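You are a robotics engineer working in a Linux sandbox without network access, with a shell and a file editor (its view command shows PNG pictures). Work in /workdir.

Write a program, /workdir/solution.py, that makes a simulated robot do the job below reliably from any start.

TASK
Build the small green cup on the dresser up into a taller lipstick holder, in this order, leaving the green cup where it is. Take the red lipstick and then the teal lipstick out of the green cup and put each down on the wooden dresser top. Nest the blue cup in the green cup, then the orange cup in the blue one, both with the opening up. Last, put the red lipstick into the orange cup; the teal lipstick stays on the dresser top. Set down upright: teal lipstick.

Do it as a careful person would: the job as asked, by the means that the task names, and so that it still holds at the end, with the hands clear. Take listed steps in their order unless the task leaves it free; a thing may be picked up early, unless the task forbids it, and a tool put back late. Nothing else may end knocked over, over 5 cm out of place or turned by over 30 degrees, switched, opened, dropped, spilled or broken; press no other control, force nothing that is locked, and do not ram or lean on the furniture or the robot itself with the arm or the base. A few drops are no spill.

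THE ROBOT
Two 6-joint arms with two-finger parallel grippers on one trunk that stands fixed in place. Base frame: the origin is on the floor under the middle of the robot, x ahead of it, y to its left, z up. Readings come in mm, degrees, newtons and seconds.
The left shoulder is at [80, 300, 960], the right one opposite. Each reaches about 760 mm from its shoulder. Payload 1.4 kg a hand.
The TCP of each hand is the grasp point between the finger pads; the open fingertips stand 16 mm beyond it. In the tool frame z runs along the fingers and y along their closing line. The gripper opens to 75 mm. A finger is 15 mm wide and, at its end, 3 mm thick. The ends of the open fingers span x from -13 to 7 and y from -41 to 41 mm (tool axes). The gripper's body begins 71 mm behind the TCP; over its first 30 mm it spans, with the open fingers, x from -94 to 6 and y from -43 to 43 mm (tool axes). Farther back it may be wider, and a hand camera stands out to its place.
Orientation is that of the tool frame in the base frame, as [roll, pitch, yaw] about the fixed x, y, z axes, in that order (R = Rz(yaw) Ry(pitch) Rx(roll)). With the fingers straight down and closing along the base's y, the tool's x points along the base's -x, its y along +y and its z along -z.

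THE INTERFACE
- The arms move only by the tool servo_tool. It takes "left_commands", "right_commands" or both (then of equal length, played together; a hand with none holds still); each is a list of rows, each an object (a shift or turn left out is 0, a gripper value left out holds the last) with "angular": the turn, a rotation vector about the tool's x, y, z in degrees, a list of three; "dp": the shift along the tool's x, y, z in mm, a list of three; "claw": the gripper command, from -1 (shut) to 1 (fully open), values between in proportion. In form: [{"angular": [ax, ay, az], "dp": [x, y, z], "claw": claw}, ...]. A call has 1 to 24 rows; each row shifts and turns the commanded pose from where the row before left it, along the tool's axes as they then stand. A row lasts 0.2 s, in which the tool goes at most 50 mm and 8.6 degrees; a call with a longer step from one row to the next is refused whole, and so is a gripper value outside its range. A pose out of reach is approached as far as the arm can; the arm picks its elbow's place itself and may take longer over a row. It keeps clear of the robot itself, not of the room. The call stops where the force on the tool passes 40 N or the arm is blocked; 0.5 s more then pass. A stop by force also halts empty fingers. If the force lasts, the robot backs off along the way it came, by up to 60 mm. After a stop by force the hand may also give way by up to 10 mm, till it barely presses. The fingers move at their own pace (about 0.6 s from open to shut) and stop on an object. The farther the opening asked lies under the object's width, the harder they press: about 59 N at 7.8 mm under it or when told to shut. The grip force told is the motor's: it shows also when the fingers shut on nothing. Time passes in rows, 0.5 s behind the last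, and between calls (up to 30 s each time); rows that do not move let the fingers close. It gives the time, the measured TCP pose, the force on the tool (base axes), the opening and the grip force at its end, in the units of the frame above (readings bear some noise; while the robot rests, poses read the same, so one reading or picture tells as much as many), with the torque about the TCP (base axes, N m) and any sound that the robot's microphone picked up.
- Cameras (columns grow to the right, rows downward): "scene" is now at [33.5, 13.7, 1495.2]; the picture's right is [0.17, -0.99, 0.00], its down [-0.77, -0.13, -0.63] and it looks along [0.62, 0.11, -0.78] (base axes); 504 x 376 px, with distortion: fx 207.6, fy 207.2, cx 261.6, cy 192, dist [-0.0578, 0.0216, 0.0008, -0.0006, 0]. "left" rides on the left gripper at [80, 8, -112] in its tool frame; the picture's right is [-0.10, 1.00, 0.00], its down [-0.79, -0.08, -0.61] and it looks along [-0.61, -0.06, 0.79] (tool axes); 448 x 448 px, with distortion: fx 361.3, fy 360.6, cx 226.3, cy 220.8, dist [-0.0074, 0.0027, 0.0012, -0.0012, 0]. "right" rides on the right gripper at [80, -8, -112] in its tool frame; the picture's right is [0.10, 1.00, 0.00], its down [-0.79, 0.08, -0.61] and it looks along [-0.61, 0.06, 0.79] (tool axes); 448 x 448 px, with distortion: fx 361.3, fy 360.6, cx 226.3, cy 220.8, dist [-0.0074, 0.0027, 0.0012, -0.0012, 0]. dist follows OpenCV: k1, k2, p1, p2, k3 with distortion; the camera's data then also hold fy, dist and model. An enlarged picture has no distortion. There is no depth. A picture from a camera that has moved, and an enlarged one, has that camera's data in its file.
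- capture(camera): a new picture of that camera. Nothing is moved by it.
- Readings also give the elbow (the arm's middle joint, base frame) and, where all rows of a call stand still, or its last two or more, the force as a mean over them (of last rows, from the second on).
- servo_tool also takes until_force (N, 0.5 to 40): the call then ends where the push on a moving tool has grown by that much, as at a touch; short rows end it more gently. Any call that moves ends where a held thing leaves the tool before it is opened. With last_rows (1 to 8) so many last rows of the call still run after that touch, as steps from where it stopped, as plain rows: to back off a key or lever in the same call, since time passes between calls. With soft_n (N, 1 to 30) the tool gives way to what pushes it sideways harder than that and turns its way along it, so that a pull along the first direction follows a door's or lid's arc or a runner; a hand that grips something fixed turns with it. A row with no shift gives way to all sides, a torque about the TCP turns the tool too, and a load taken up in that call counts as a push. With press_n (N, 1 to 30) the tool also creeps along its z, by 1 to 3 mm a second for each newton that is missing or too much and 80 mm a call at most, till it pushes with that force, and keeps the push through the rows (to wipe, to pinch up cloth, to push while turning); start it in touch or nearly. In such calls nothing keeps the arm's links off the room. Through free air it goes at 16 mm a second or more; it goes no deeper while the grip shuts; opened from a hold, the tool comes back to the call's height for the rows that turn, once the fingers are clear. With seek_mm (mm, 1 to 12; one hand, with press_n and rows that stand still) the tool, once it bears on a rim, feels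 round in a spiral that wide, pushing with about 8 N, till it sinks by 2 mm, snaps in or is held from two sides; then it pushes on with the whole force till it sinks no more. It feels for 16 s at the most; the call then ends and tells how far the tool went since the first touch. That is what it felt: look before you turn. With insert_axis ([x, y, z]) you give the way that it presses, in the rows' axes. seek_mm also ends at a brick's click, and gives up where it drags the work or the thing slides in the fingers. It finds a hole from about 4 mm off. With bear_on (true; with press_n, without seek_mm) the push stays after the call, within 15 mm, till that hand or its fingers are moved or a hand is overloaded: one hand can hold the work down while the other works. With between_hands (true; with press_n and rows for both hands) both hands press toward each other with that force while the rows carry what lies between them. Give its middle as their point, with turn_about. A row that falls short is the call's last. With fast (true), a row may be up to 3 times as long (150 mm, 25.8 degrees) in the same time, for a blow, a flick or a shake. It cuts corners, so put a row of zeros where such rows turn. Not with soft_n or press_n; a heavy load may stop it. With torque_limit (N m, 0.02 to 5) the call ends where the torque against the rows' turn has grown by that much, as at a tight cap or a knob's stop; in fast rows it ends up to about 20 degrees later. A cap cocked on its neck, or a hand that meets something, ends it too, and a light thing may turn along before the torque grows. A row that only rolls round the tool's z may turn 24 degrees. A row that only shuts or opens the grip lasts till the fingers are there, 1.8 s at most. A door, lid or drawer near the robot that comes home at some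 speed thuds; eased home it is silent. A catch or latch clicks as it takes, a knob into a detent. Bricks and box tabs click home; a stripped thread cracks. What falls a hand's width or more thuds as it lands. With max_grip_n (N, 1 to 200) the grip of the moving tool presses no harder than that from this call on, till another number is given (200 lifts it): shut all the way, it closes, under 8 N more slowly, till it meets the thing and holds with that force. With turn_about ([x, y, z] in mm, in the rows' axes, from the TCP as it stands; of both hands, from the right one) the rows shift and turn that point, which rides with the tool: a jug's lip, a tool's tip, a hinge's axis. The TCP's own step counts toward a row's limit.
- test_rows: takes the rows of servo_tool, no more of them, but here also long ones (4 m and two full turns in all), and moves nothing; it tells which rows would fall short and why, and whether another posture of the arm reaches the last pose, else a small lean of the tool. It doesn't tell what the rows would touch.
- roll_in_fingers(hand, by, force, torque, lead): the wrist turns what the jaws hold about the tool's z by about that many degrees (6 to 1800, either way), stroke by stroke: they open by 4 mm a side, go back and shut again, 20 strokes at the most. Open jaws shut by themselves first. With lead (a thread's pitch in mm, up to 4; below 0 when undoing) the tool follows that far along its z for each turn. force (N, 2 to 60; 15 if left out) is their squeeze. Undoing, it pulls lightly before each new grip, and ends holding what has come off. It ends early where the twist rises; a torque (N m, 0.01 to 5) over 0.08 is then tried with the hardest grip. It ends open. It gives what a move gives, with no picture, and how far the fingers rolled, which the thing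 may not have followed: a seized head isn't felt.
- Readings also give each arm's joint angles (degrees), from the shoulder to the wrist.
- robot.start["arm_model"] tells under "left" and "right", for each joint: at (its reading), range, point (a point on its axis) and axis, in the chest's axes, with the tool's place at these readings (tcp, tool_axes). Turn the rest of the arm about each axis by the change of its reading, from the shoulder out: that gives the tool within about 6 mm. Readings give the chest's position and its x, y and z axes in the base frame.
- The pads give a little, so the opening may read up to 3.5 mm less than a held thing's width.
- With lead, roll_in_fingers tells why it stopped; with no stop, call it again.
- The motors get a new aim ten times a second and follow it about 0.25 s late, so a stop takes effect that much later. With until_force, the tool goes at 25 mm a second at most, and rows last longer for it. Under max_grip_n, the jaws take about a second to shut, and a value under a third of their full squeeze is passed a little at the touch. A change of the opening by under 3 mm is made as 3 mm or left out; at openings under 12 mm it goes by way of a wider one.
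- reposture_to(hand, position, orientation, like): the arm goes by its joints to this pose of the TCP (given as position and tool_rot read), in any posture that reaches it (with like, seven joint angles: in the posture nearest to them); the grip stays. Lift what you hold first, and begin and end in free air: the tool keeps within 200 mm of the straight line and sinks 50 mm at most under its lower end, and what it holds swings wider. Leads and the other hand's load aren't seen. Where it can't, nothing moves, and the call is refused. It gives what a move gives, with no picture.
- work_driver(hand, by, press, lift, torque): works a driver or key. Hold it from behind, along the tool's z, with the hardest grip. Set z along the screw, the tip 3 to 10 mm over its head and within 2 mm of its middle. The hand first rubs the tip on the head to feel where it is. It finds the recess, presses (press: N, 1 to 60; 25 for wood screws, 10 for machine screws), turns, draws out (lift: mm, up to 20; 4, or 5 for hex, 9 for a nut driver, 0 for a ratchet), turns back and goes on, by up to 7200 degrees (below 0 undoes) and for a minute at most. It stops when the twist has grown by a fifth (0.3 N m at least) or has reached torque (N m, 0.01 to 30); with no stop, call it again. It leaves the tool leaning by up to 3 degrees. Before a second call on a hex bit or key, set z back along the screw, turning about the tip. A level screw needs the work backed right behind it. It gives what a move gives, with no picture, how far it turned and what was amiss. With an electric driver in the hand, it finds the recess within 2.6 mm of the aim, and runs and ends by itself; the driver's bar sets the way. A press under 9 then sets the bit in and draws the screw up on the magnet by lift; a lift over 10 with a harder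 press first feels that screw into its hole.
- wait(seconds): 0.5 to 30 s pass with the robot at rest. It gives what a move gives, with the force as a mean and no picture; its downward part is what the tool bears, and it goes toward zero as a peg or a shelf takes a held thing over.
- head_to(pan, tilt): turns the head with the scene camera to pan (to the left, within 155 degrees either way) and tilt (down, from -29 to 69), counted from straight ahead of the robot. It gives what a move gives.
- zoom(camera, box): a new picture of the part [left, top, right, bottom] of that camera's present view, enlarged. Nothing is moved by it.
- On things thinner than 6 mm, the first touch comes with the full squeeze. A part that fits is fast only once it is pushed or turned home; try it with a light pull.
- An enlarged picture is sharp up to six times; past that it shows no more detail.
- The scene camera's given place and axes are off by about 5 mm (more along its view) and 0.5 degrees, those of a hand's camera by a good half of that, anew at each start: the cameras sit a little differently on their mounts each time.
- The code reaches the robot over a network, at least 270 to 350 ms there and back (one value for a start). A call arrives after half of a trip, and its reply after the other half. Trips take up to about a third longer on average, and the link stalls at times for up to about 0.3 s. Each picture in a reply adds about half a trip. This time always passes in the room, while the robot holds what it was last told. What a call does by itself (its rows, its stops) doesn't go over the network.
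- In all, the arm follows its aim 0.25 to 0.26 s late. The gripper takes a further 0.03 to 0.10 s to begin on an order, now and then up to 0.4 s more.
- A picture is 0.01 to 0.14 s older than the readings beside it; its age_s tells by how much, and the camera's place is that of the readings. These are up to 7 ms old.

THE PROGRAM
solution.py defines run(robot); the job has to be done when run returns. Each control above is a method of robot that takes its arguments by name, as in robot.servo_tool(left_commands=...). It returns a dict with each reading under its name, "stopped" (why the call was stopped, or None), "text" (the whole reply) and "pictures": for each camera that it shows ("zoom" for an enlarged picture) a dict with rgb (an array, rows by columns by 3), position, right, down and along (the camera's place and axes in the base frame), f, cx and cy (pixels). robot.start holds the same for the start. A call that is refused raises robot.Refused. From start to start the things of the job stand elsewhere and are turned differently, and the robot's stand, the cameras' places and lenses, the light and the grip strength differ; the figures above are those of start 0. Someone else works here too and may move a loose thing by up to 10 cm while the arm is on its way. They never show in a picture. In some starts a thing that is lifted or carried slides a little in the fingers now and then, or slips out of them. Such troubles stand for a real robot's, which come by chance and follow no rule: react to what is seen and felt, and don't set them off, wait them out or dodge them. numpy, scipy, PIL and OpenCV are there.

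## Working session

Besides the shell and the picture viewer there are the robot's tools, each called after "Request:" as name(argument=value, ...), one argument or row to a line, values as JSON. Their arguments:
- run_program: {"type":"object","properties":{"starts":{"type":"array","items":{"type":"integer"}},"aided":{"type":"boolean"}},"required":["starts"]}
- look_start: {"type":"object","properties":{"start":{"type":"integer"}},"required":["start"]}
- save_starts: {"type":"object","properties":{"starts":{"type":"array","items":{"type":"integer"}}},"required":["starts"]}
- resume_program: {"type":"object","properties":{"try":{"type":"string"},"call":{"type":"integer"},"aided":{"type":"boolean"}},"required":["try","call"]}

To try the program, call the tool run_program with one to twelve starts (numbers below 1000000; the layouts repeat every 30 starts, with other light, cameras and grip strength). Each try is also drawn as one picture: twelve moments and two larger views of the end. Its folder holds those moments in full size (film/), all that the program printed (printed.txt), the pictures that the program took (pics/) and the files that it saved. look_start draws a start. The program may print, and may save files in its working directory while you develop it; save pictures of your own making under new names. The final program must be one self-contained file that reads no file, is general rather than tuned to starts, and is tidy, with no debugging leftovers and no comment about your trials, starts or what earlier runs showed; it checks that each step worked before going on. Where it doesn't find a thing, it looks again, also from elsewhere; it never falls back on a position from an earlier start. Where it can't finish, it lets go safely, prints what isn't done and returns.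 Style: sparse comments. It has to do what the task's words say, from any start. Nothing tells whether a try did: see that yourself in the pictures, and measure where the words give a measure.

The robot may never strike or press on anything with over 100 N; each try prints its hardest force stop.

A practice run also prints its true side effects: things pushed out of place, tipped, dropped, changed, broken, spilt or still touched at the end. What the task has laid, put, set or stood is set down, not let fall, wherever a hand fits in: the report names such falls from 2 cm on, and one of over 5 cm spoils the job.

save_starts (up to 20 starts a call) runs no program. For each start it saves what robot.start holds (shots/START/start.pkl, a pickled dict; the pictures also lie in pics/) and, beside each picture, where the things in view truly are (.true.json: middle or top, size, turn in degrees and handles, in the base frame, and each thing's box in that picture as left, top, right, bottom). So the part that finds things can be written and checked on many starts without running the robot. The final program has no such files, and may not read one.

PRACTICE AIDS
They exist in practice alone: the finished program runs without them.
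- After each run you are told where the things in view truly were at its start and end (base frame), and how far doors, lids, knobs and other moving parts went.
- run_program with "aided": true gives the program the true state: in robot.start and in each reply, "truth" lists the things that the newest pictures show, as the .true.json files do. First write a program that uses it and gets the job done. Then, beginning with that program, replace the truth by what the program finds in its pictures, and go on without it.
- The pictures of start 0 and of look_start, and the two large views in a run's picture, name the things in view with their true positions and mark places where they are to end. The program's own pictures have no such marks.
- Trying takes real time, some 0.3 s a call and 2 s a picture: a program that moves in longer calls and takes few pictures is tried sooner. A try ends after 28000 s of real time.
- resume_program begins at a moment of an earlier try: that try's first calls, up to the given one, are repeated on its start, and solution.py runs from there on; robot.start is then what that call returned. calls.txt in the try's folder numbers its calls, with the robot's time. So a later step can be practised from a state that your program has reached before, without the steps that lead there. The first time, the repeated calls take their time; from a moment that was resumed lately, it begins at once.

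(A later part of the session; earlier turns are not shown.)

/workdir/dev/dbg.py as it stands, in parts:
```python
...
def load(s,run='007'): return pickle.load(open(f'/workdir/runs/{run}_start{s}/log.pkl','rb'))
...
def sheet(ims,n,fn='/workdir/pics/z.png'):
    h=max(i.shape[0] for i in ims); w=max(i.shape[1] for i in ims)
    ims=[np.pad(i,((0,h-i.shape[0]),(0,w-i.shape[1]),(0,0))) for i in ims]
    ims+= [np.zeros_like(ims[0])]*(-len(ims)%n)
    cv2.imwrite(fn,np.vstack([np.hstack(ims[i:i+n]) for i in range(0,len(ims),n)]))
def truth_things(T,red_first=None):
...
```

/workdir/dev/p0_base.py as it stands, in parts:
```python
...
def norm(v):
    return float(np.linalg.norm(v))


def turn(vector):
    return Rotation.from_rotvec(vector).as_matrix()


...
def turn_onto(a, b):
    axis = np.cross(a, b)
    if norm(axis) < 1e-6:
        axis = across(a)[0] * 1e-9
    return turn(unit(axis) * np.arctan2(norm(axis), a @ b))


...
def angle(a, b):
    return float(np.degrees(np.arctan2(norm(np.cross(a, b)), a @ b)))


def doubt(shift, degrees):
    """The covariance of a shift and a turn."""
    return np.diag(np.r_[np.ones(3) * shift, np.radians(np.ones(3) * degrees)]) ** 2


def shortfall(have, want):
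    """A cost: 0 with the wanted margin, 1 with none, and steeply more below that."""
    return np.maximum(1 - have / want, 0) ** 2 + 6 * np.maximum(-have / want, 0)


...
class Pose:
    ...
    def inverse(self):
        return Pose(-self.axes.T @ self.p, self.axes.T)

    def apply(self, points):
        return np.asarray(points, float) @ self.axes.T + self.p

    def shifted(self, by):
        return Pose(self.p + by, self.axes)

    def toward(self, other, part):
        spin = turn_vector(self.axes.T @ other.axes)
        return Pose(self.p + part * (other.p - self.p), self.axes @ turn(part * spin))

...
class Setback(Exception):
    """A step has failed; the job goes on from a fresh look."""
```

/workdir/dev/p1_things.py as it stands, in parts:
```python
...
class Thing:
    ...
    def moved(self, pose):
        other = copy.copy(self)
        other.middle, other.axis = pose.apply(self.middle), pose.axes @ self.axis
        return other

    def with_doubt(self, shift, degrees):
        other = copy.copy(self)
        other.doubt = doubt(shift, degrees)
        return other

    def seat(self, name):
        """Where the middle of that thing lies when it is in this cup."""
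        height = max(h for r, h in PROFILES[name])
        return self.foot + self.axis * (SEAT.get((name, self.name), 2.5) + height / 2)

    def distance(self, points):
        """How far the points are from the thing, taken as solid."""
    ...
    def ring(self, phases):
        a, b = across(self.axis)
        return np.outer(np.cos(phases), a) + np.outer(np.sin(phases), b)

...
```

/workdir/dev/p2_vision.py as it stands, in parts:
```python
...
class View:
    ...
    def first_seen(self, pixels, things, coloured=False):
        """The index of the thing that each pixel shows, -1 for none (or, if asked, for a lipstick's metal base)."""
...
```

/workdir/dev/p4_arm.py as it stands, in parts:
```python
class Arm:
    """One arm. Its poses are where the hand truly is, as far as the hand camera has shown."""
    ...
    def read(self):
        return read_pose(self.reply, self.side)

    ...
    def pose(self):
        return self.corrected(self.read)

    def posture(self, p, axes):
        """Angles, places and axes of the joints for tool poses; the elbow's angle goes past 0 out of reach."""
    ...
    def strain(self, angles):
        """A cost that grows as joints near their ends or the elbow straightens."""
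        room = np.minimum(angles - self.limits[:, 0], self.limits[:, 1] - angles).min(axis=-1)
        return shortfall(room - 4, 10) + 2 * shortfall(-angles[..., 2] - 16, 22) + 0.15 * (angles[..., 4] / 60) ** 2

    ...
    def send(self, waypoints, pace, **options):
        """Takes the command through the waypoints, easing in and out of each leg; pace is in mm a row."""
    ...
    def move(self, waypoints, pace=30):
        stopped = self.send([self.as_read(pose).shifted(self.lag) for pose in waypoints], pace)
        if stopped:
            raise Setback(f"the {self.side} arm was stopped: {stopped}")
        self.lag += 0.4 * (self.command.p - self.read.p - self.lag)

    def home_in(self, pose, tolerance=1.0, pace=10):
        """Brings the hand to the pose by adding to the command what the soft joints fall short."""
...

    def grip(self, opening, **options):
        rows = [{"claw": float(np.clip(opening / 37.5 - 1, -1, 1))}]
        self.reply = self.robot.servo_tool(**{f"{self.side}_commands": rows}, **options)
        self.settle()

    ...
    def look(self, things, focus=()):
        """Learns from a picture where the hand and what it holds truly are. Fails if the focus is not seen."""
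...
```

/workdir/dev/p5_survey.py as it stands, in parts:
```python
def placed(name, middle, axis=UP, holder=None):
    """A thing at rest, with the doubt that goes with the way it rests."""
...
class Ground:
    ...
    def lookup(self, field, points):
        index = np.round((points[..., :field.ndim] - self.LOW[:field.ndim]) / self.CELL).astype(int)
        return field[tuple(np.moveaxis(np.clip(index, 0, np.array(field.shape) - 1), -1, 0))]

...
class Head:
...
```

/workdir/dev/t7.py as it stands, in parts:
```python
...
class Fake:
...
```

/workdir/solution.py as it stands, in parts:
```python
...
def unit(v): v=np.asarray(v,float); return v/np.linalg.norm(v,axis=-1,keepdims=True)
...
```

```bash
cd /workdir/dev; cat > p6_plan.py <<'EOF'
PLATE = [(6, 17.5), (6, 10), (6, 2), (6, -8), (6, -20), (6, -35), (6, -50), (0, 17.3), (-6, 17),
         (-12, 10), (-19, 1), (-27, -8), (-43, -26), (-60, -45)]
# Rows of x, y, z in tool axes, a radius and the clearance wanted.
BODY = np.array([(x, y, z, 0, 18) for x in (-94, -45, 5) for y in (-58, -20, 20, 58) for z in (-62, -100)]
                + [(80, 0, -111, 15, 18), (45, 0, -108, 14, 18), (-44, 0, -135, 40, 18), (-44, 0, -190, 45, 18)])
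STANDOFF = 60.0


def finger_points(narrow, wide):
    """Points, as in BODY, on fingers that sweep between the two openings."""
    return np.array([(x, side * y, z, 0, 3 + (17.5 - z) / 10) for x, z in PLATE for side in (-1, 1)
                     for y in np.linspace(narrow / 2, wide / 2 + np.interp(z, (-62, -8, 17), (25, 8, 3.3)),
                                          2 + int((wide - narrow) / 16))])


def load_points(held):
    corners = held.corners(8)
    return np.column_stack([corners, np.zeros(len(corners)), np.full(len(corners), 14)])


def grasps(thing):
    """Tool poses that take the thing by its top end, and what each costs for being a slight hold."""
    bites, depths = ((9,), (13,)) if thing.name in CUPS else ((3, 6, 9), (11, 16, 22))
    spin, tilt, bite, depth = (v.ravel() for v in np.meshgrid(
        np.radians(np.arange(0, 360, 7.5)), np.radians(np.arange(15, 81, 5)), bites, depths))
    ahead, sin, cos = thing.ring(spin), np.sin(tilt)[:, None], np.cos(tilt)[:, None]
    y, z = np.cross(thing.axis, ahead), ahead * sin - thing.axis * cos
    p = thing.top + thing.axis * (6 * sin + 17.5 * cos - depth[:, None]) + ahead * (bite[:, None] - 6 * cos - 17 * sin)
    slight = 0.6 * ((bites[-1] - bite) / 6) ** 2 + 0.6 * ((depths[-1] - depth) / 11) ** 2
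    return p, np.stack([np.cross(y, z), y, z], axis=-1), np.round(np.degrees(tilt)), slight


class Planner:
    """Rates tool poses by the arm's reach and by the room that hand and load keep."""

    def __init__(self, things, ground):
        self.things, self.ground = things, ground

    def others(self, name):
        return [thing for thing in self.things.values() if thing.name != name]

    def cost(self, arm, p, axes, points, things, resting=False):
        cost = arm.strain(arm.posture(p, axes)[0])
        good = cost < 8
        world = p[good, None] + points[:, :3] @ np.swapaxes(axes[good], 1, 2)
        radius, want = points[:, 3], points[:, 4]
        room = self.ground.lookup(self.ground.room, world) - 2 - radius
        gaps = [thing.distance(world) - radius for thing in things]
        gaps += [self.ground.height(world) - radius, np.maximum(room, world[..., 2] - radius - TABLE - 30)]
        cost[good] += sum(shortfall(gap, want).max(axis=1, initial=0) for gap in gaps)
        cost[good] += 0.2 * np.minimum(shortfall(room, want), 1).max(axis=1, initial=0)
        cost[~good] += 50
        return cost

    def contact_cost(self, arm, p, axes, thing, rise):
        """The cost of gripping or letting go of the thing at these poses, with the way there and away."""
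        others, width = self.others(thing.name), 2 * thing.radius
        back = -axes[..., 2]
        stages = ((p, finger_points(width, 75)), (p + 0.4 * STANDOFF * back, finger_points(75, 75)),
                  (p + STANDOFF * back, finger_points(75, 75)), (p + rise * UP, finger_points(width, width)))
        return np.max([self.cost(arm, at, axes, np.vstack([fingers, BODY]), others) for at, fingers in stages], axis=0)

    def rise(self, thing):
        """How far the thing has to be lifted to come clear."""
        below = self.things[thing.holder].top[2] if thing.holder else TABLE + 10
        return below + 15 - thing.corners()[:, 2].min()

    def placing(self, arm, held, middles, extra, holder):
        """The best of the tool poses that stand the held thing upright at one of the middles, and its cost."""
        upright = turn_onto(held.axis, UP)
        facing = np.degrees(np.arctan2(*upright[1::-1, 2]))
        axes = turn(np.outer(np.radians(np.arange(-90, 91, 7.5) - facing), UP)) @ upright
        p = (middles[:, None] - axes @ held.middle).reshape(-1, 3)
        axes, extra = np.tile(axes, (len(middles), 1, 1)), np.repeat(extra, len(axes))
        some = np.argsort(arm.strain(arm.posture(p, axes)[0]) + extra)[:250]
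        goal = placed(held.name, middles[0], UP, holder)
        cost = self.contact_cost(arm, p[some], axes[some], goal, self.rise(goal)) + extra[some]
        best = some[cost.argmin()]
        return Pose(p[best], axes[best]), cost.min()

    def transfer(self, arms, thing, middles, extra, holder):
        """The best arm, its pose for taking the thing and its pose for putting it down."""
        p, axes, tilts, slight = grasps(thing)
        options = []
        for arm in arms:
            cost = arm.strain(arm.posture(p, axes)[0]) + slight + 50
            some = cost < 58
            cost[some] = self.contact_cost(arm, p[some], axes[some], thing, self.rise(thing)) + slight[some]
            for tilt in np.unique(tilts):
                i = np.argmin(np.where(tilts == tilt, cost, np.inf))
                options.append((cost[i], arm, Pose(p[i], axes[i])))
        best = (np.inf,)
        for cost, arm, pick in sorted(options, key=lambda option: option[0]):
            if cost < best[0]:
                put, more = self.placing(arm, thing.moved(pick.inverse()), middles, extra, holder)
                best = min(best, (cost + more, arm, pick, put), key=lambda option: option[0])
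        return best

    def spots(self, thing, later=()):
        """Free places on the bare wood for the thing, and their costs; `later` are the moves to come."""
        ground = self.ground
        places = ground.places[::3, ::3].reshape(-1, 3)
        way = np.linalg.norm((places - thing.middle)[:, :2], axis=1)
        margin = np.min([ground.lookup(ground.bare, places)]
                        + [other.distance(places + 20 * UP) for other in self.others(thing.name)], axis=0) - thing.radius
        good = (margin > 12) & (way < 350)
        if not good.any():
            raise Setback("there is no free place on the dresser top")
        middles = places[good] + UP * thing.height / 2
        cost = 2 * shortfall(margin[good], 50) + way[good] / 400
        shape = Thing(thing.name, np.zeros(3))
        for points in later:
            gap = shape.distance(points - middles[:, None]).min(axis=1)
            cost += np.minimum(shortfall(gap, 45), 1.5)
        some = np.argsort(cost)[:60]
        return middles[some], cost[some]

    def swept(self, arms, name, holder):
        """Points that hand and load will pass when that thing is put into that cup."""
        thing = self.things[name]
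        _, _, pick, put = self.transfer(arms, thing, self.things[holder].seat(name)[None], [0], holder)
        points = np.vstack([BODY[:, :3], finger_points(75, 75)[::4, :3], thing.moved(pick.inverse()).corners(4)])
        poses = [pose.shifted(-back * pose.axes[:, 2]) for pose in (pick, put) for back in (0, STANDOFF)]
        poses += [pick.toward(put, part).shifted(30 * UP) for part in np.linspace(0, 1, 7)]
        return np.vstack([pose.apply(points) for pose in poses])

    def rate(self, arm, poses):
        points = [BODY, finger_points(arm.opening, arm.opening)] + ([load_points(arm.held)] if arm.held else [])
        points = np.vstack(points)
        points[:, 4] += 8
        things = self.others(arm.held.name if arm.held else None)
        return self.cost(arm, np.array([pose.p for pose in poses]), np.array([pose.axes for pose in poses]), points, things)

    def route(self, arm, goal):
        """Waypoints to the goal: straight there, or by way of higher places or ones nearer to the shoulder."""
        start, options = arm.pose, []
        for rise in (None, 0, 25, 50, 85, 130):
            for pull in (0, 40, 90) if rise is not None else (0,):
                vias = [] if rise is None else [
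                    Pose([*(end.p - pull * unit((end.p - arm.base) * [1, 1, 0]))[:2], max(start.p[2], goal.p[2]) + rise], end.axes)
                    for end in (start, goal)]
                path = [start, *vias, goal]
                legs = [(a, b, max(a.gap(b)[0], 2 * a.gap(b)[1])) for a, b in zip(path, path[1:])]
                poses = [a.toward(b, part) for a, b, length in legs for part in np.linspace(0, 1, int(length / 15) + 2)]
                cost = self.rate(arm, poses)
                options.append((cost.max() + 0.05 * cost.sum() + sum(leg[2] for leg in legs) / 600,
                                [b for _, b, length in legs if length > 0.5]))
        return min(options, key=lambda option: option[0])[1]

    def lookout(self, arm, hover, cup):
        """A pose near the hovering one from which the hand camera sees the cup past the load."""
        ahead, side = unit(hover.axes[:, 2] * [1, 1, 0]), hover.axes[:, 1]
        offsets = (65, -65, 50, -50) if arm.held.name in CUPS else (35, -35)
        poses = [hover.shifted(y * side - back * ahead + up * UP) for y in offsets for back in (75, 55, 95) for up in (0, 20)]
        start = arm.pose.p
        cost = self.rate(arm, poses) + [norm(pose.p - start) / 1000 + 0.02 * i for i, pose in enumerate(poses)]
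        return poses[cost.argmin()]


EOF
cat > p7_job.py <<'EOF'
class Job:
    def __init__(self, robot):
        self.head = Head(robot)
        self.arms = [Arm(robot, side) for side in ("left", "right")]
        self.things, self.plan = {}, None

    def survey(self):
        self.things, ground = self.head.survey()
        self.plan = Planner(self.things, ground)

    def next_step(self):
        """The thing to move next and the cup that it goes into, None standing for the dresser top."""
        missing = [name for name in PROFILES if name not in self.things]
        if missing:
            raise Setback(f"the {missing[0]} one is not to be seen")
        red, teal, blue, orange = (self.things[name] for name in ("red", "teal", "blue", "orange"))
        stacked = blue.holder == "green" and orange.holder == "blue"
        if red.holder and not (stacked and red.holder == "orange"):
            return "red", None
        if teal.holder or teal.lean > 10:
            return "teal", None
        if orange.holder and not stacked:
            return "orange", None
        for name, cup in (("blue", "green"), ("orange", "blue"), ("red", "orange")):
            if self.things[name].holder != cup:
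                return name, cup
        return None

    def goals(self, thing, cup):
        if cup:
            return self.things[cup].seat(thing.name)[None], [0]
        later = [self.plan.swept(self.arms, name, "green") for name in ("blue", "orange", "red")
                 if name != thing.name and not self.things[name].holder]
        return self.plan.spots(thing, later)

    def transfer(self, name, cup):
        thing = self.things[name]
        middles, extra = self.goals(thing, cup)
        cost, arm, pick, _ = self.plan.transfer(self.arms, thing, middles, extra, cup)
        if cost > 30:
            raise Setback(f"no hand can take the {name} one")
        self.take(arm, thing, pick)
        if cup:
            self.put_in(arm, self.things[cup])
        else:
            self.put_down(arm, middles, extra)
        arm.move(self.plan.route(arm, arm.rest))

    def company(self, thing):
        """The thing, and whatever is in one stack with it."""
        def root(other):
            return root(self.things[other.holder]) if other.holder else other

        return [thing] + [other for other in self.plan.others(thing.name) if root(other) is root(thing)]

    def take(self, arm, thing, pick):
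        offset = pick.p - thing.top
        everything, focus = list(self.things.values()), self.company(thing)

        def goal(back):
            return Pose(thing.top + offset - back * pick.axes[:, 2], pick.axes)

        arm.move(self.plan.route(arm, goal(STANDOFF + 15)))
        arm.look(everything, focus)
        arm.move([goal(28)], pace=15)
        arm.look(everything, focus)
        for _ in range(4):
            arm.home_in(goal(0))
            arm.look(everything, focus)
            if norm(arm.pose.p - goal(0).p) < 2:
                break
        arm.grip(0, max_grip_n=14 if thing.name in CUPS else 20)
        if abs(arm.opening - 2 * thing.radius + 2) > 6:
            raise Setback(f"the fingers have not closed on the {thing.name} one")
        rise = self.plan.rise(thing)
        arm.held = thing.moved(arm.pose.inverse())
        arm.held.middle[1] = 0
        del self.things[thing.name]
        arm.move([arm.pose.shifted(rise * UP)], pace=12)
        arm.look(list(self.things.values()))

    def put_down(self, arm, middles, extra):
        put, _ = self.plan.placing(arm, arm.held, middles, extra, None)
        middle = put.apply(arm.held.middle)
        arm.move(self.plan.route(arm, put.shifted(25 * UP)), pace=20)
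        for height in (25, 8, 3):
            arm.home_in(arm.holding_at(middle + height * UP))
            arm.look(list(self.things.values()))
        self.let_go(arm, middle, None)

    def put_in(self, arm, cup):
        name = arm.held.name
        everything, focus = list(self.things.values()), self.company(cup)
        put, _ = self.plan.placing(arm, arm.held, cup.seat(name)[None], [0], cup.name)
        depth = (cup.top - cup.seat(name))[2] + arm.held.height / 2
        hover = put.shifted((depth + 16) * UP)
        arm.move(self.plan.route(arm, self.plan.lookout(arm, hover, cup)), pace=20)
        arm.look(everything, focus)
        arm.move([arm.holding_at(cup.seat(name) + (depth + 14) * UP)], pace=15)
        for height in (depth + 5, depth + 4, depth - 10):
            arm.home_in(arm.holding_at(cup.seat(name) + height * UP))
            arm.look(everything, focus)
        self.let_go(arm, cup.seat(name), cup.name)

    def let_go(self, arm, middle, holder):
        arm.lower(arm.holding_at(middle))
        thing, arm.held = placed(arm.held.name, middle, UP, holder), None
        arm.grip(75)
        here = arm.pose
        arm.move([here.shifted(-STANDOFF * here.axes[:, 2])], pace=12)
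        self.things[thing.name] = thing

    def recover(self):
        for arm in self.arms:
            if arm.pose.gap(arm.rest)[0] > 40:
                arm.held = None
                arm.grip(75)
                here = arm.pose
                arm.move([here.shifted(-40 * here.axes[:, 2])], pace=12)
                arm.move(self.plan.route(arm, arm.rest))

    def work(self):
        for arm in self.arms:
            arm.move([arm.rest])
        for _ in range(7):
            try:
                self.survey()
                step = self.next_step()
                if not step:
                    return
                self.transfer(*step)
            except Setback as setback:
                print(f"Looking again: {setback}.")
                self.recover()


def run(robot):
    Job(robot).work()
EOF
python3 - <<'EOF'
import re
s=open('p4_arm.py').read()
s=s.replace('''    def grip(self, opening, **options):''','''    def holding_at(self, middle):
        """The pose, turned as little as may be, in which the held thing stands upright with its middle there."""
        axes = self.pose.axes
        axes = turn_onto(axes @ self.held.axis, UP) @ axes
        return Pose(middle - axes @ self.held.middle, axes)

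    def lower(self, pose):
        """Sets the held thing down: the soft joints keep the push light, and it is taken off again."""
        self.home_in(pose.shifted(2 * UP))
        self.send([self.command.shifted(-5 * UP)], 2)
        self.send([self.command.shifted(3 * UP)], 3)

    def grip(self, opening, **options):''')
open('p4_arm.py','w').write(s)
EOF
cat > wrap.py <<'EOF'


# ---- dev only
import pickle, traceback, time
_run = run
LOG, NOTES = [], []
class Spy:
    def __init__(s, robot): s._r = robot; s.start = robot.start; s.Refused = robot.Refused; s.n = 0; s.truth = robot.start.get('truth')
    def __getattr__(s, name):
        def call(**kw):
            r = getattr(s._r, name)(**kw); s.n += 1
            LOG.append((name, kw, r))
            if r.get('truth'): s.truth = r['truth']
            if r.get('stopped'): print('  STOP', s.n, r['stopped'])
            return r
        return call
def trace(cls, name, fmt):
    f = getattr(cls, name)
    def g(self, *a, **k):
        try:
            r = f(self, *a, **k)
        except Setback as e:
            print(f'  [{len(LOG)}] {name} setback: {e}'); raise
        t = fmt(self, r, *a, **k)
        if t: print(f'[{len(LOG)}] {t}')
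        return r
    setattr(cls, name, g)
def r1(v): return np.round(np.asarray(v, float), 1).tolist()
def azt(P): z = P.axes[:, 2]; return f'{r1(P.p)} az {np.degrees(np.arctan2(z[1], z[0])):.0f} tilt {np.degrees(np.arccos(-z[2])):.0f}'
trace(Job, 'survey', lambda s, r: 'survey ' + ' '.join(f'{n}:{t.holder}{r1(t.middle)}/{t.lean:.0f}' for n, t in s.things.items()))
trace(Job, 'take', lambda s, r, arm, thing, pick: f'took {thing.name} {arm.side} {azt(pick)} opening {arm.opening}')
trace(Job, 'let_go', lambda s, r, arm, m, h: f'let go at {r1(m)} in {h}')
trace(Arm, 'look', lambda s, r, things, focus=(): f'  look {r} pose {azt(s.pose)} err {r1(s.pose.p - s.read.p)}' + (f' held {r1(s.held.middle)} lean {angle(s.pose.axes @ s.held.axis, UP):.1f}' if s.held else '') + ''.join(f' {t.name}{r1(t.middle)}' for t in focus[:1]))
trace(Arm, 'home_in', lambda s, r, pose, **k: f'    home miss {r1(s.pose.p - pose.p)} lag {r1(s.command.p - s.read.p)} F {s.reply[s.side + "_force"]}')
trace(Arm, 'lower', lambda s, r, pose, **k: f'    lower miss {r1(s.pose.p - pose.p)} lag {r1(s.command.p - s.read.p)} F {s.reply[s.side + "_force"]}')
def run(robot):
    spy = Spy(robot)
    try:
        _run(spy)
    except Exception:
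        traceback.print_exc(file=__import__('sys').stdout)
    finally:
        if not getattr(robot, 'replay', False):
            for _, _, r in LOG:
                for p in r.get('pictures', {}).values(): p['rgb'] = cv2.imencode('.png', p['rgb'])[1]
            pickle.dump((dict(robot.start), LOG), open('log.pkl', 'wb'))
EOF
cat > mk.sh <<'EOF'
#!/bin/bash
cd /workdir/dev
if [ "$1" = final ]; then cat p[0-9]_*.py > ../solution.py; else cat p[0-9]_*.py wrap.py > ../solution.py; fi
python3 -m py_compile ../solution.py && wc -l ../solution.py
EOF
chmod +x mk.sh
cat > t9.py <<'EOF'
from dbg import *
import time,json
exec(open('t7.py').read().split('ims=[]')[0].split('import time')[1])
def azt(P): z = P.axes[:, 2]; return f'{P.p.round().tolist()} az {np.degrees(np.arctan2(z[1], z[0])):.0f} tilt {np.degrees(np.arccos(-z[2])):.0f}'
log,T,moves,st=load(23); _,g=Head(Fake(log)).survey()
for s in range(30):
    st=pickle.load(open(f'/workdir/shots/{s}/start.pkl','rb'))
    T=json.load(open(f'/workdir/shots/{s}/pics/000_scene.true.json'))['things']
    class R: start=st
    arms=[Arm(R,'left'),Arm(R,'right')]
    try: th=truth_things(T)
    except Exception as e: print(s,e); continue
    th['red'].holder=th['teal'].holder='green'
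    top=[t for t in T if 'drawer' in t['name']][0]['handles'][0][0]+21
    g.edge=top; g.room[:]=200; X=g.places[...,0]; g.bare=np.clip(np.minimum(X-top,760-X),0,None)
    pl=Planner(th,g); t=time.time(); out=[]
    for n,c in (('red',None),('teal',None),('blue','green'),('orange','blue'),('red','orange')):
        if c: m,e=th[c].seat(n)[None],[0]
        else: m,e=pl.spots(th[n],[pl.swept(arms,k,'green') for k in ('blue','orange','red') if k!=n and not th[k].holder])
        cost,arm,pick,put=pl.transfer(arms,th[n],m,e,c)
        h=th[n].moved(pick.inverse()); th[n]=placed(n,put.apply(h.middle),UP,c)
        out.append(f'{n[0]} {cost:.1f} {arm.side[0]} {azt(pick)}' + (f' -> {azt(put)}' if not c else ''))
    print(s,round(time.time()-t,1),' | '.join(out))
EOF
python3 t9.py
```

```text
0 1.2 r 1.1 l [651.0, 126.0, 912.0] az -30 tilt 65 -> [687.0, 39.0, 908.0] az -30 tilt 65 | t 0.5 l [630.0, 135.0, 912.0] az -15 tilt 65 -> [657.0, -51.0, 908.0] az -30 tilt 65 | b 0.0 l [659.0, 269.0, 901.0] az -0 tilt 50 | o 0.0 l [579.0, -34.0, 891.0] az -30 tilt 50 | r 0.1 l [686.0, 34.0, 907.0] az 7 tilt 70
1 1.9 r 0.4 l [556.0, 96.0, 914.0] az -68 tilt 55 -> [642.0, 7.0, 910.0] az -15 tilt 55 | t 0.4 l [555.0, 68.0, 917.0] az -22 tilt 35 -> [599.0, 231.0, 913.0] az -7 tilt 35 | b 0.0 l [664.0, 116.0, 901.0] az -15 tilt 50 | o 0.0 r [564.0, -68.0, 891.0] az 23 tilt 50 | r 0.0 r [643.0, 1.0, 910.0] az 30 tilt 55
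2 1.1 r 2.8 l [661.0, 131.0, 925.0] az -53 tilt 55 -> [687.0, 214.0, 921.0] az 7 tilt 55 | t 0.6 l [654.0, 149.0, 915.0] az -15 tilt 50 -> [687.0, 364.0, 911.0] az 7 tilt 50 | b 0.0 l [566.0, 248.0, 901.0] az -8 tilt 50 | o 0.3 l [623.0, -121.0, 888.0] az -38 tilt 65 | r 0.0 l [687.0, 217.0, 910.0] az -15 tilt 55
3 1.6 r 0.3 l [595.0, 62.0, 915.0] az -52 tilt 50 -> [657.0, 110.0, 911.0] az 0 tilt 50 | t 0.2 l [600.0, 38.0, 912.0] az -22 tilt 65 -> [657.0, -22.0, 908.0] az -22 tilt 65 | b 0.0 l [548.0, 157.0, 902.0] az -15 tilt 45 | o 0.0 l [557.0, -74.0, 891.0] az -38 tilt 50 | r 0.0 l [658.0, 114.0, 911.0] az -30 tilt 50
4 1.7 r 0.2 l [575.0, 124.0, 916.0] az -45 tilt 45 -> [643.0, 172.0, 912.0] az -15 tilt 45 | t 0.2 l [584.0, 102.0, 914.0] az -22 tilt 55 -> [657.0, 67.0, 910.0] az -15 tilt 55 | b 0.0 l [539.0, 276.0, 903.0] az -0 tilt 40 | o 0.0 r [535.0, -94.0, 889.0] az 23 tilt 60 | r 0.0 l [643.0, 171.0, 912.0] az -8 tilt 45
5 2.6 r 0.4 r [489.0, -34.0, 923.0] az 7 tilt 35 -> [570.0, -57.0, 919.0] az 22 tilt 35 | t 0.3 l [466.0, -31.0, 916.0] az -38 tilt 40 -> [554.0, 23.0, 912.0] az -30 tilt 40 | b 0.0 r [478.0, 89.0, 903.0] az 45 tilt 40 | o 0.0 r [509.0, -130.0, 894.0] az 23 tilt 25 | r 0.0 r [570.0, -57.0, 913.0] az 23 tilt 35
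6 2.0 r 0.5 l [538.0, 89.0, 916.0] az -83 tilt 45 -> [611.0, 99.0, 912.0] az -22 tilt 45 | t 0.4 l [523.0, 62.0, 916.0] az -30 tilt 40 -> [614.0, 172.0, 912.0] az -15 tilt 40 | b 0.0 r [523.0, 182.0, 899.0] az 45 tilt 60 | o 0.0 r [598.0, -189.0, 892.0] az 15 tilt 45 | r 0.0 l [614.0, 97.0, 912.0] az -22 tilt 40
7 2.6 r 0.3 r [499.0, -13.0, 916.0] az 23 tilt 45 -> [599.0, -29.0, 912.0] az 30 tilt 45 | t 0.3 l [521.0, -2.0, 915.0] az -30 tilt 50 -> [628.0, 38.0, 911.0] az -22 tilt 50 | b 0.0 r [553.0, 71.0, 902.0] az 37 tilt 45 | o 0.0 r [518.0, -143.0, 893.0] az 23 tilt 35 | r 0.0 r [599.0, -29.0, 912.0] az 30 tilt 45
8 1.3 r 0.3 r [628.0, 54.0, 912.0] az 52 tilt 65 -> [687.0, -28.0, 908.0] az 22 tilt 65 | t 0.2 l [636.0, 87.0, 915.0] az -38 tilt 50 -> [657.0, 157.0, 911.0] az -15 tilt 50 | b 0.0 l [519.0, 118.0, 901.0] az -22 tilt 50 | o 0.0 l [556.0, -165.0, 889.0] az -45 tilt 60 | r 0.0 r [687.0, -28.0, 907.0] az 23 tilt 70
9 1.3 r 0.4 r [636.0, -14.0, 913.0] az 45 tilt 60 -> [684.0, -103.0, 909.0] az 15 tilt 60 | t 0.3 l [642.0, 19.0, 913.0] az -22 tilt 60 -> [687.0, 97.0, 909.0] az -15 tilt 60 | b 0.0 l [595.0, 216.0, 899.0] az -8 tilt 60 | o 0.0 r [545.0, -213.0, 889.0] az 7 tilt 60 | r 0.0 r [686.0, -102.0, 908.0] az 15 tilt 65
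10 2.2 r 0.6 l [540.0, 134.0, 922.0] az 37 tilt 40 -> [614.0, 157.0, 918.0] az -15 tilt 40 | t 0.3 l [522.0, 125.0, 916.0] az -22 tilt 45 -> [613.0, 68.0, 912.0] az -22 tilt 45 | b 0.0 l [544.0, 231.0, 904.0] az -8 tilt 25 | o 0.0 l [521.0, -123.0, 891.0] az -45 tilt 50 | r 0.0 l [614.0, 157.0, 912.0] az -15 tilt 40
11 2.0 r 0.2 l [542.0, 52.0, 916.0] az -30 tilt 45 -> [628.0, 83.0, 912.0] az -22 tilt 45 | t 0.3 r [556.0, 27.0, 913.0] az 30 tilt 60 -> [657.0, 1.0, 909.0] az 30 tilt 60 | b 0.0 l [552.0, 241.0, 903.0] az -8 tilt 40 | o 0.0 r [620.0, -173.0, 892.0] az 15 tilt 45 | r 0.0 l [628.0, 83.0, 912.0] az -22 tilt 45
12 1.9 r 0.3 r [539.0, -64.0, 914.0] az 7 tilt 55 -> [658.0, -59.0, 910.0] az 30 tilt 55 | t 0.5 l [563.0, -60.0, 912.0] az -38 tilt 65 -> [687.0, 8.0, 908.0] az -22 tilt 65 | b 0.0 l [675.0, 101.0, 900.0] az -15 tilt 55 | o 0.0 r [663.0, -201.0, 892.0] az 7 tilt 45 | r 0.0 r [658.0, -60.0, 910.0] az 37 tilt 55
13 1.2 r 0.5 l [679.0, 10.0, 911.0] az -53 tilt 70 -> [597.0, 83.0, 907.0] az -22 tilt 70 | t 0.4 r [683.0, -22.0, 912.0] az 23 tilt 65 -> [686.0, -174.0, 908.0] az -7 tilt 65 | b 0.1 l [670.0, 234.0, 898.0] az -8 tilt 65 | o 0.0 r [587.0, -198.0, 887.0] az 7 tilt 70 | r 0.0 l [597.0, 83.0, 907.0] az -22 tilt 70
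14 1.1 r 0.5 l [683.0, 42.0, 911.0] az -53 tilt 70 -> [672.0, -65.0, 907.0] az -30 tilt 70 | t 0.5 l [687.0, 17.0, 911.0] az -22 tilt 70 -> [597.0, -142.0, 907.0] az -22 tilt 70 | b 0.0 l [649.0, 255.0, 898.0] az -8 tilt 65 | o 0.0 l [549.0, -69.0, 888.0] az -38 tilt 65 | r 0.1 l [672.0, -67.0, 907.0] az -22 tilt 70
15 1.3 r 0.3 r [611.0, 37.0, 912.0] az 37 tilt 65 -> [687.0, -13.0, 908.0] az 22 tilt 65 | t 0.2 l [624.0, 63.0, 914.0] az -22 tilt 55 -> [687.0, 112.0, 910.0] az -15 tilt 55 | b 0.0 l [520.0, 319.0, 901.0] az -0 tilt 50 | o 0.0 r [628.0, -125.0, 889.0] az 15 tilt 60 | r 0.0 r [687.0, -14.0, 908.0] az 30 tilt 65
16 1.1 r 0.8 l [652.0, 81.0, 912.0] az -60 tilt 65 -> [668.0, 275.0, 908.0] az 0 tilt 65 | t 0.5 r [648.0, 43.0, 912.0] az 30 tilt 65 -> [701.0, -42.0, 908.0] az 15 tilt 65 | b 0.0 l [651.0, 192.0, 900.0] az -8 tilt 55 | o 0.0 l [630.0, -68.0, 889.0] az -30 tilt 60 | r 0.0 l [671.0, 275.0, 909.0] az -0 tilt 60
17 1.3 r 0.3 l [623.0, 23.0, 913.0] az -15 tilt 60 -> [686.0, 96.0, 909.0] az -7 tilt 60 | t 0.3 r [647.0, 15.0, 912.0] az 30 tilt 65 -> [686.0, -70.0, 908.0] az 0 tilt 65 | b 0.0 l [587.0, 165.0, 900.0] az -15 tilt 55 | o 0.0 l [589.0, -109.0, 889.0] az -38 tilt 60 | r 0.0 l [687.0, 98.0, 909.0] az -22 tilt 60
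18 1.7 r 1.3 r [618.0, 19.0, 925.0] az 45 tilt 55 -> [538.0, 90.0, 921.0] az 38 tilt 55 | t 0.3 l [604.0, 10.0, 913.0] az -30 tilt 60 -> [687.0, 69.0, 909.0] az -30 tilt 60 | b 0.0 l [596.0, 263.0, 901.0] az -8 tilt 50 | o 0.0 r [614.0, -90.0, 890.0] az 23 tilt 55 | r 0.0 r [538.0, 90.0, 909.0] az 37 tilt 60
19 2.1 r 0.3 r [515.0, -105.0, 916.0] az 30 tilt 45 -> [598.0, -43.0, 912.0] az 22 tilt 45 | t 0.3 r [531.0, -89.0, 915.0] az 23 tilt 50 -> [598.0, 31.0, 911.0] az 30 tilt 50 | b 0.0 l [524.0, 254.0, 901.0] az -8 tilt 50 | o 0.0 r [628.0, -149.0, 893.0] az 15 tilt 40 | r 0.0 l [598.0, -35.0, 910.0] az -38 tilt 55
20 1.7 r 0.3 l [555.0, 42.0, 916.0] az 7 tilt 45 -> [628.0, 112.0, 912.0] az -15 tilt 45 | t 0.3 r [576.0, 46.0, 912.0] az 37 tilt 65 -> [672.0, 31.0, 908.0] az 30 tilt 65 | b 0.0 l [517.0, 241.0, 903.0] az -8 tilt 40 | o 0.0 r [642.0, -87.0, 891.0] az 23 tilt 50 | r 0.0 l [629.0, 114.0, 912.0] az -30 tilt 45
21 1.8 r 0.3 l [539.0, 152.0, 916.0] az -15 tilt 45 -> [628.0, 187.0, 912.0] az -15 tilt 45 | t 0.2 l [561.0, 152.0, 916.0] az -15 tilt 45 -> [628.0, 98.0, 912.0] az -22 tilt 45 | b 0.0 l [539.0, 262.0, 903.0] az -8 tilt 30 | o 0.0 l [561.0, -112.0, 890.0] az -38 tilt 55 | r 0.0 l [629.0, 187.0, 912.0] az -15 tilt 40
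22 1.7 r 0.4 l [573.0, -5.0, 914.0] az -68 tilt 55 -> [639.0, 24.0, 910.0] az -22 tilt 55 | t 0.2 r [566.0, -42.0, 915.0] az 30 tilt 50 -> [643.0, -88.0, 911.0] az 22 tilt 50 | b 0.0 l [564.0, 195.0, 901.0] az -15 tilt 50 | o 0.0 r [509.0, -211.0, 892.0] az 15 tilt 45 | r 0.0 l [644.0, 26.0, 910.0] az -45 tilt 55
23 1.0 r 2.0 l [678.0, 80.0, 923.0] az -52 tilt 65 -> [683.0, 185.0, 919.0] az 0 tilt 65 | t 0.4 r [673.0, 43.0, 911.0] az 30 tilt 70 -> [688.0, -75.0, 907.0] az 38 tilt 70 | b 0.0 l [570.0, 252.0, 899.0] az -8 tilt 60 | o 0.0 l [576.0, -73.0, 889.0] az -38 tilt 60 | r 0.0 l [686.0, 186.0, 908.0] az -8 tilt 65
24 1.1 r 1.1 l [659.0, -20.0, 913.0] az -30 tilt 60 -> [686.0, 66.0, 909.0] az -7 tilt 60 | t 0.4 l [639.0, -9.0, 913.0] az -30 tilt 60 -> [687.0, 143.0, 909.0] az -22 tilt 60 | b 0.0 l [594.0, 138.0, 898.0] az -15 tilt 65 | o 0.0 r [638.0, -124.0, 889.0] az 15 tilt 60 | r 0.0 l [687.0, 68.0, 908.0] az -22 tilt 65
25 2.3 r 0.3 l [501.0, 119.0, 917.0] az -83 tilt 35 -> [585.0, 97.0, 913.0] az -22 tilt 35 | t 0.3 l [494.0, 93.0, 916.0] az -22 tilt 40 -> [569.0, 8.0, 912.0] az -30 tilt 40 | b 0.0 l [546.0, 198.0, 904.0] az -15 tilt 20 | o 0.0 l [488.0, -149.0, 891.0] az -45 tilt 50 | r 0.0 l [585.0, 97.0, 913.0] az -22 tilt 35
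26 1.1 r 0.6 l [651.0, 145.0, 911.0] az -68 tilt 70 -> [671.0, 213.0, 907.0] az 15 tilt 70 | t 0.4 l [651.0, 117.0, 912.0] az -15 tilt 65 -> [702.0, 53.0, 908.0] az -22 tilt 65 | b 0.0 l [544.0, 246.0, 901.0] az -8 tilt 50 | o 0.0 l [607.0, -100.0, 889.0] az -38 tilt 60 | r 0.0 l [672.0, 216.0, 910.0] az -8 tilt 55
27 1.4 r 0.3 l [608.0, 67.0, 914.0] az -53 tilt 55 -> [672.0, 112.0, 910.0] az -15 tilt 55 | t 0.2 l [614.0, 43.0, 912.0] az -22 tilt 65 -> [672.0, -22.0, 908.0] az -22 tilt 65 | b 0.0 l [593.0, 150.0, 901.0] az -15 tilt 50 | o 0.0 l [546.0, -83.0, 891.0] az -38 tilt 50 | r 0.0 l [673.0, 115.0, 910.0] az -38 tilt 55
28 1.1 r 0.3 r [651.0, -52.0, 914.0] az 23 tilt 55 -> [687.0, -147.0, 910.0] az 15 tilt 55 | t 0.3 r [671.0, -41.0, 912.0] az 15 tilt 65 -> [659.0, 44.0, 908.0] az 45 tilt 65 | b 0.0 r [553.0, 23.0, 899.0] az 30 tilt 60 | o 0.0 r [577.0, -139.0, 889.0] az 15 tilt 60 | r 0.0 r [686.0, -147.0, 908.0] az 15 tilt 65
29 1.4 r 1.1 r [573.0, 49.0, 925.0] az 45 tilt 55 -> [657.0, -28.0, 921.0] az 22 tilt 55 | t 0.3 l [560.0, 39.0, 915.0] az -30 tilt 50 -> [643.0, 98.0, 911.0] az -22 tilt 50 | b 0.0 l [560.0, 196.0, 903.0] az -15 tilt 40 | o 0.0 r [612.0, -156.0, 891.0] az 15 tilt 50 | r 0.0 r [657.0, -28.0, 910.0] az 23 tilt 55
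```

```bash
cd /workdir/dev; cat > t10.py <<'EOF'
from dbg import *
ims=[]
COL={'green':(0,200,0),'teal':(160,160,0),'blue':(255,100,0),'red':(0,0,255),'orange':(0,160,255)}
for s in (0,5,14,23):
    log,T,moves,st=load(s)
    for i in (1,3,4):
        v=View(log[i][4]); m=np.zeros_like(v.rgb)
        for k,c in COL.items(): m[v.masks[k]]=c
        cr=(slice(80,300),slice(100,400))
        ims+= [v.rgb[...,::-1][cr],m[cr]]
sheet(ims,6)
EOF
python3 t10.py
```

```text
(no output)
```

View /workdir/pics/z.png

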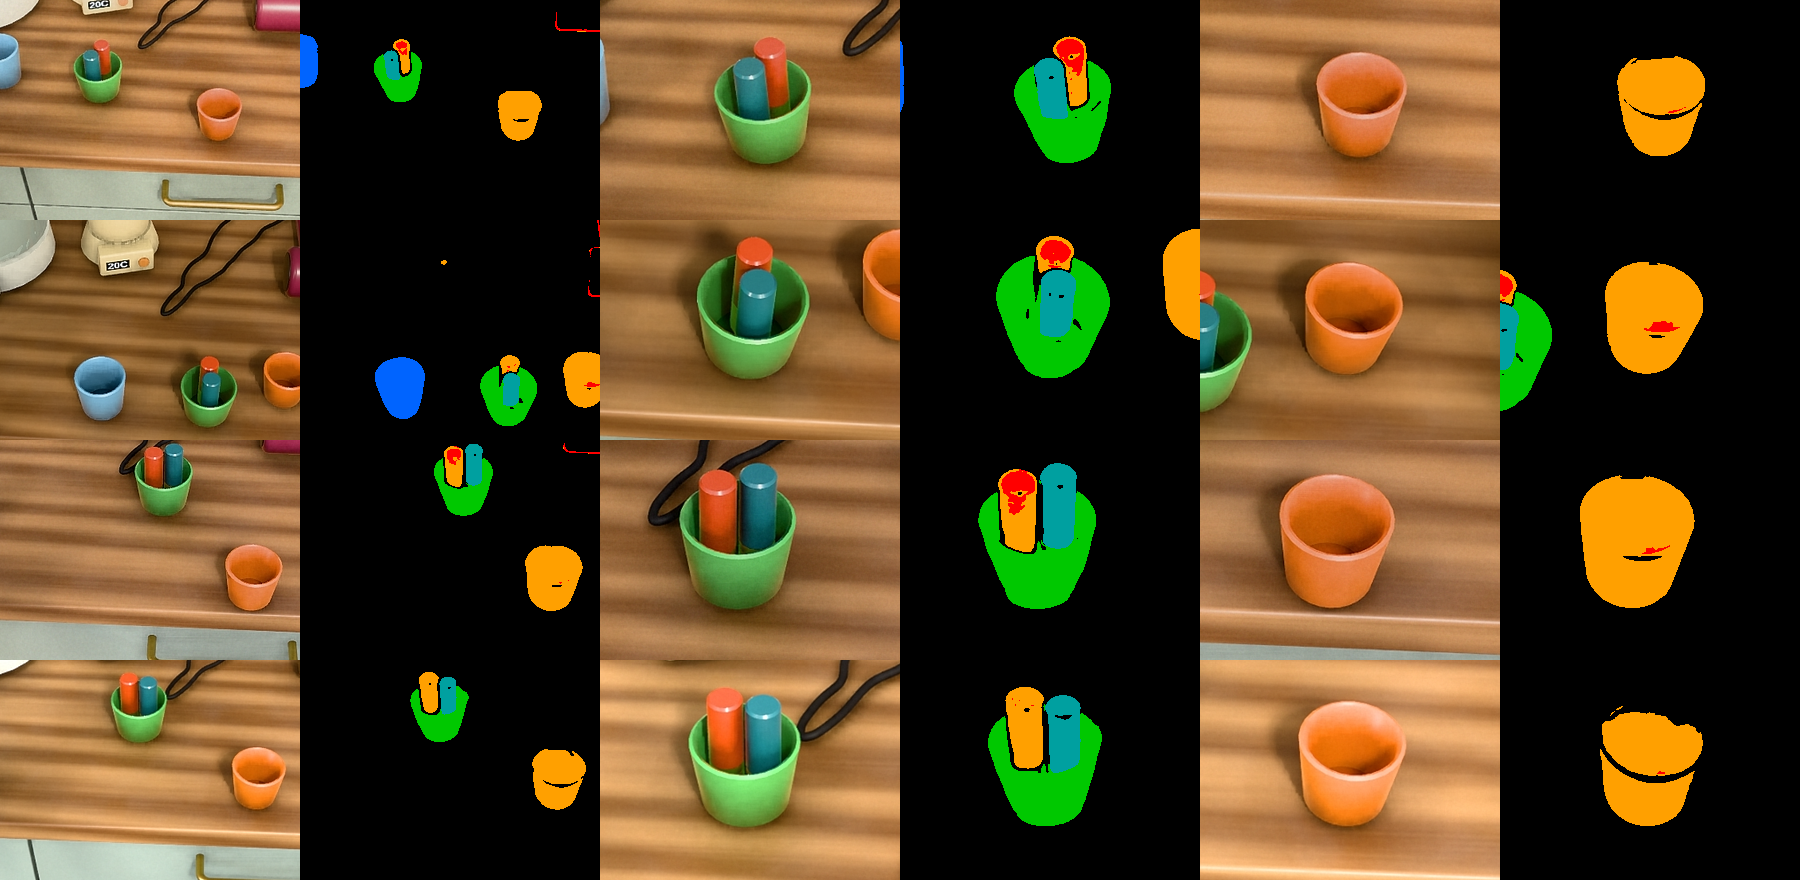

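```bash
cd /workdir/dev; cat > t11.py <<'EOF'
from dbg import *
import matplotlib; matplotlib.use('Agg'); import matplotlib.pyplot as plt
fig,ax=plt.subplots(2,4,figsize=(18,9))
for k,s in enumerate((0,5,14,23)):
    log,T,moves,st=load(s); th=truth_things(T)
    for i,names in ((3,('green','red','teal')),(4,('orange',))):
        v=View(log[i][4]); g=[th[n].with_doubt(.5,.2) for n in names]
        v.fit(g,(),v.pose,None,doubt(8,.01),reaches=(16,12,8,5,3))
        grid=np.stack(np.meshgrid(np.arange(504),np.arange(376)),-1)
        seen=v.first_seen(grid,g,True)
        sm=cv2.GaussianBlur(v.rgb.astype(np.float32),(0,0),.8)+6; lab=cv2.GaussianBlur(v.lab,(0,0),.8)
        f1=np.log(sm[...,0]/sm[...,1]); f2=np.log(sm[...,1]/sm[...,2])
        def sc(m,c):
            m=cv2.erode(m.astype(np.uint8),np.ones((3,3)))>0
            ax[0,k].plot(f1[m][::2],f2[m][::2],',',c=c); ax[1,k].plot(lab[...,1][m][::2],lab[...,2][m][::2],',',c=c)
        w=(seen<0)&(np.abs(grid-[252,188])<[110,100]).all(-1)
        sc(w,'k')
        if i==3: sc(seen==1,'r')
        else: sc(seen==0,'orange')
    ax[0,k].axis([0,1.6,0,1.2]); ax[1,k].axis([0,65,0,70]); ax[0,k].grid(); ax[1,k].grid()
plt.tight_layout(); plt.savefig('/workdir/pics/z.png',dpi=90)
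EOF
python3 t11.py
```

```text
Traceback (most recent call last):
  File "/workdir/dev/t11.py", line 2, in <module>
    import matplotlib; matplotlib.use('Agg'); import matplotlib.pyplot as plt
    ^^^^^^^^^^^^^^^^^
ModuleNotFoundError: No module named 'matplotlib'
```

View /workdir/pics/z.png

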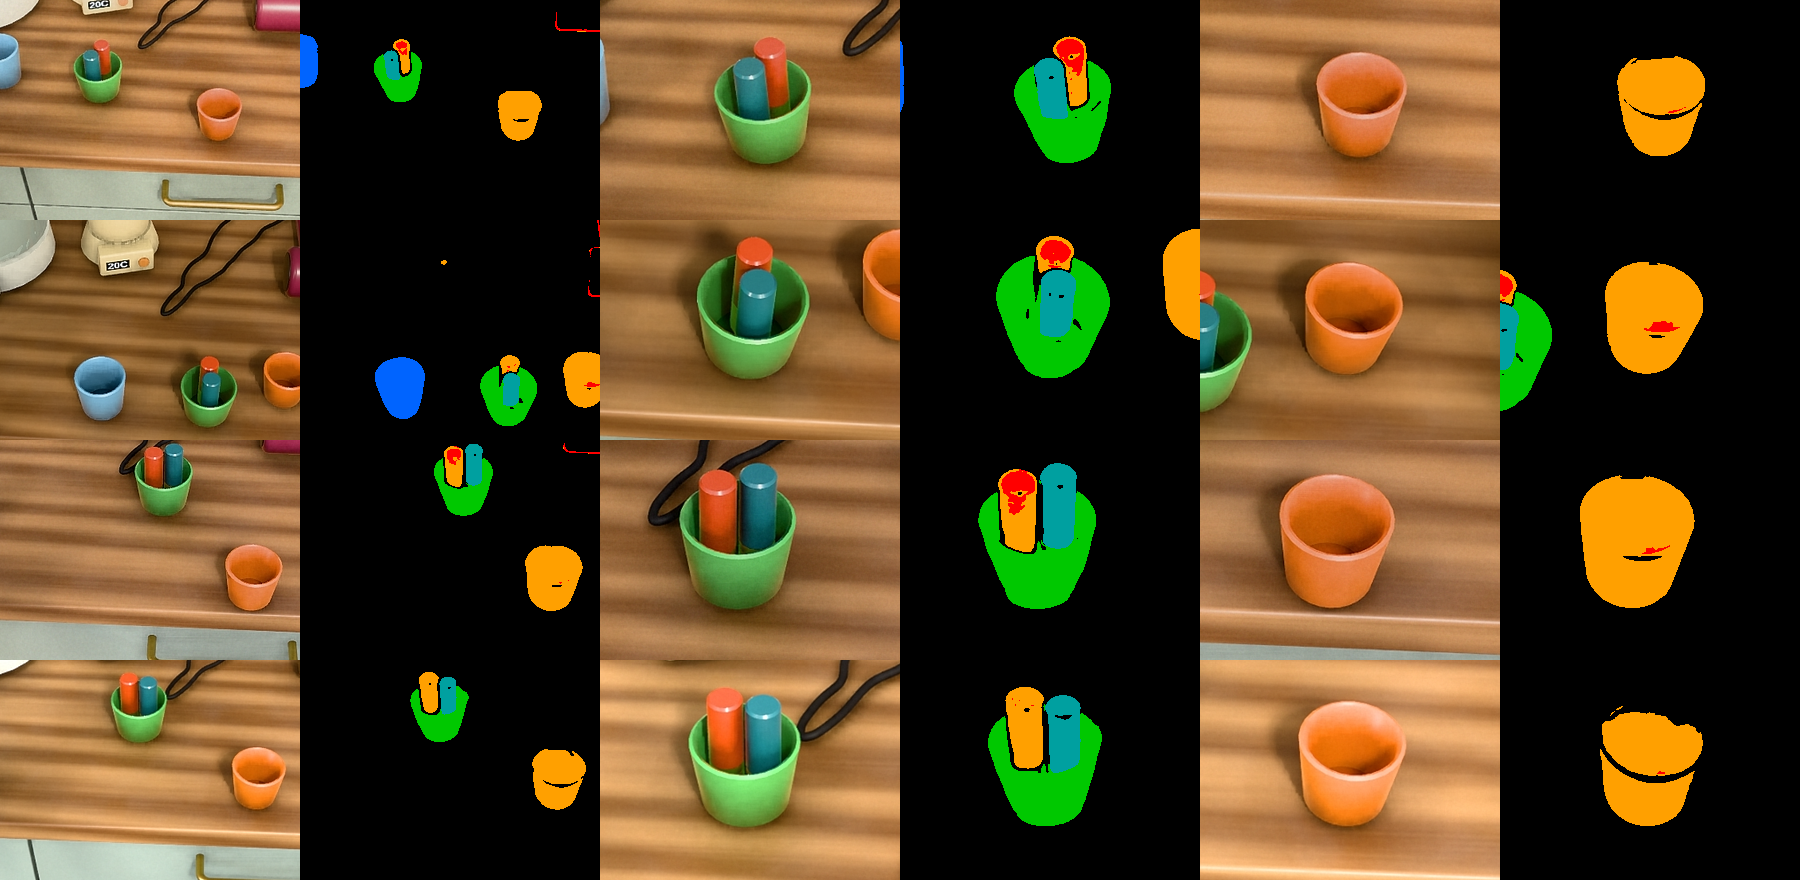

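```bash
cd /workdir/dev; cat > t11.py <<'EOF'
from dbg import *
ims=[[],[]]
for k,s in enumerate((0,5,14,23)):
    log,T,moves,st=load(s); th=truth_things(T)
    A=np.full((420,420,3),255,np.uint8); B=A.copy()
    for I in (A,B): I[::60]=200; I[:,::60]=200
    for i,names in ((4,('orange',)),(3,('green','red','teal'))):
        v=View(log[i][4]); g=[th[n].with_doubt(.5,.2) for n in names]
        v.fit(g,(),v.pose,None,doubt(8,.01),reaches=(16,12,8,5,3))
        grid=np.stack(np.meshgrid(np.arange(504),np.arange(376)),-1)
        seen=v.first_seen(grid,g,True)
        lab=cv2.GaussianBlur(v.lab,(0,0),.8); hue=np.degrees(np.arctan2(lab[...,2],lab[...,1]))
        def sc(m,c):
            m=cv2.erode(m.astype(np.uint8),np.ones((3,3)))>0
            A[np.clip(420-lab[...,2][m]*6,0,419).astype(int),np.clip(lab[...,1][m]*6,0,419).astype(int)]=c
            B[np.clip(420-(lab[...,0][m]-15)*6,0,419).astype(int),np.clip((hue[m]-20)*6,0,419).astype(int)]=c
        w=(seen<0)&(np.abs(grid-[252,188])<[80,100]).all(-1)
        sc(w,(0,0,0))
        if i==3: sc(seen==1,(0,0,255))
        else: sc(seen==0,(0,160,255))
    ims[0].append(A); ims[1].append(B)
sheet(ims[0]+ims[1],4)
EOF
python3 t11.py
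```

```text
(no output)
```

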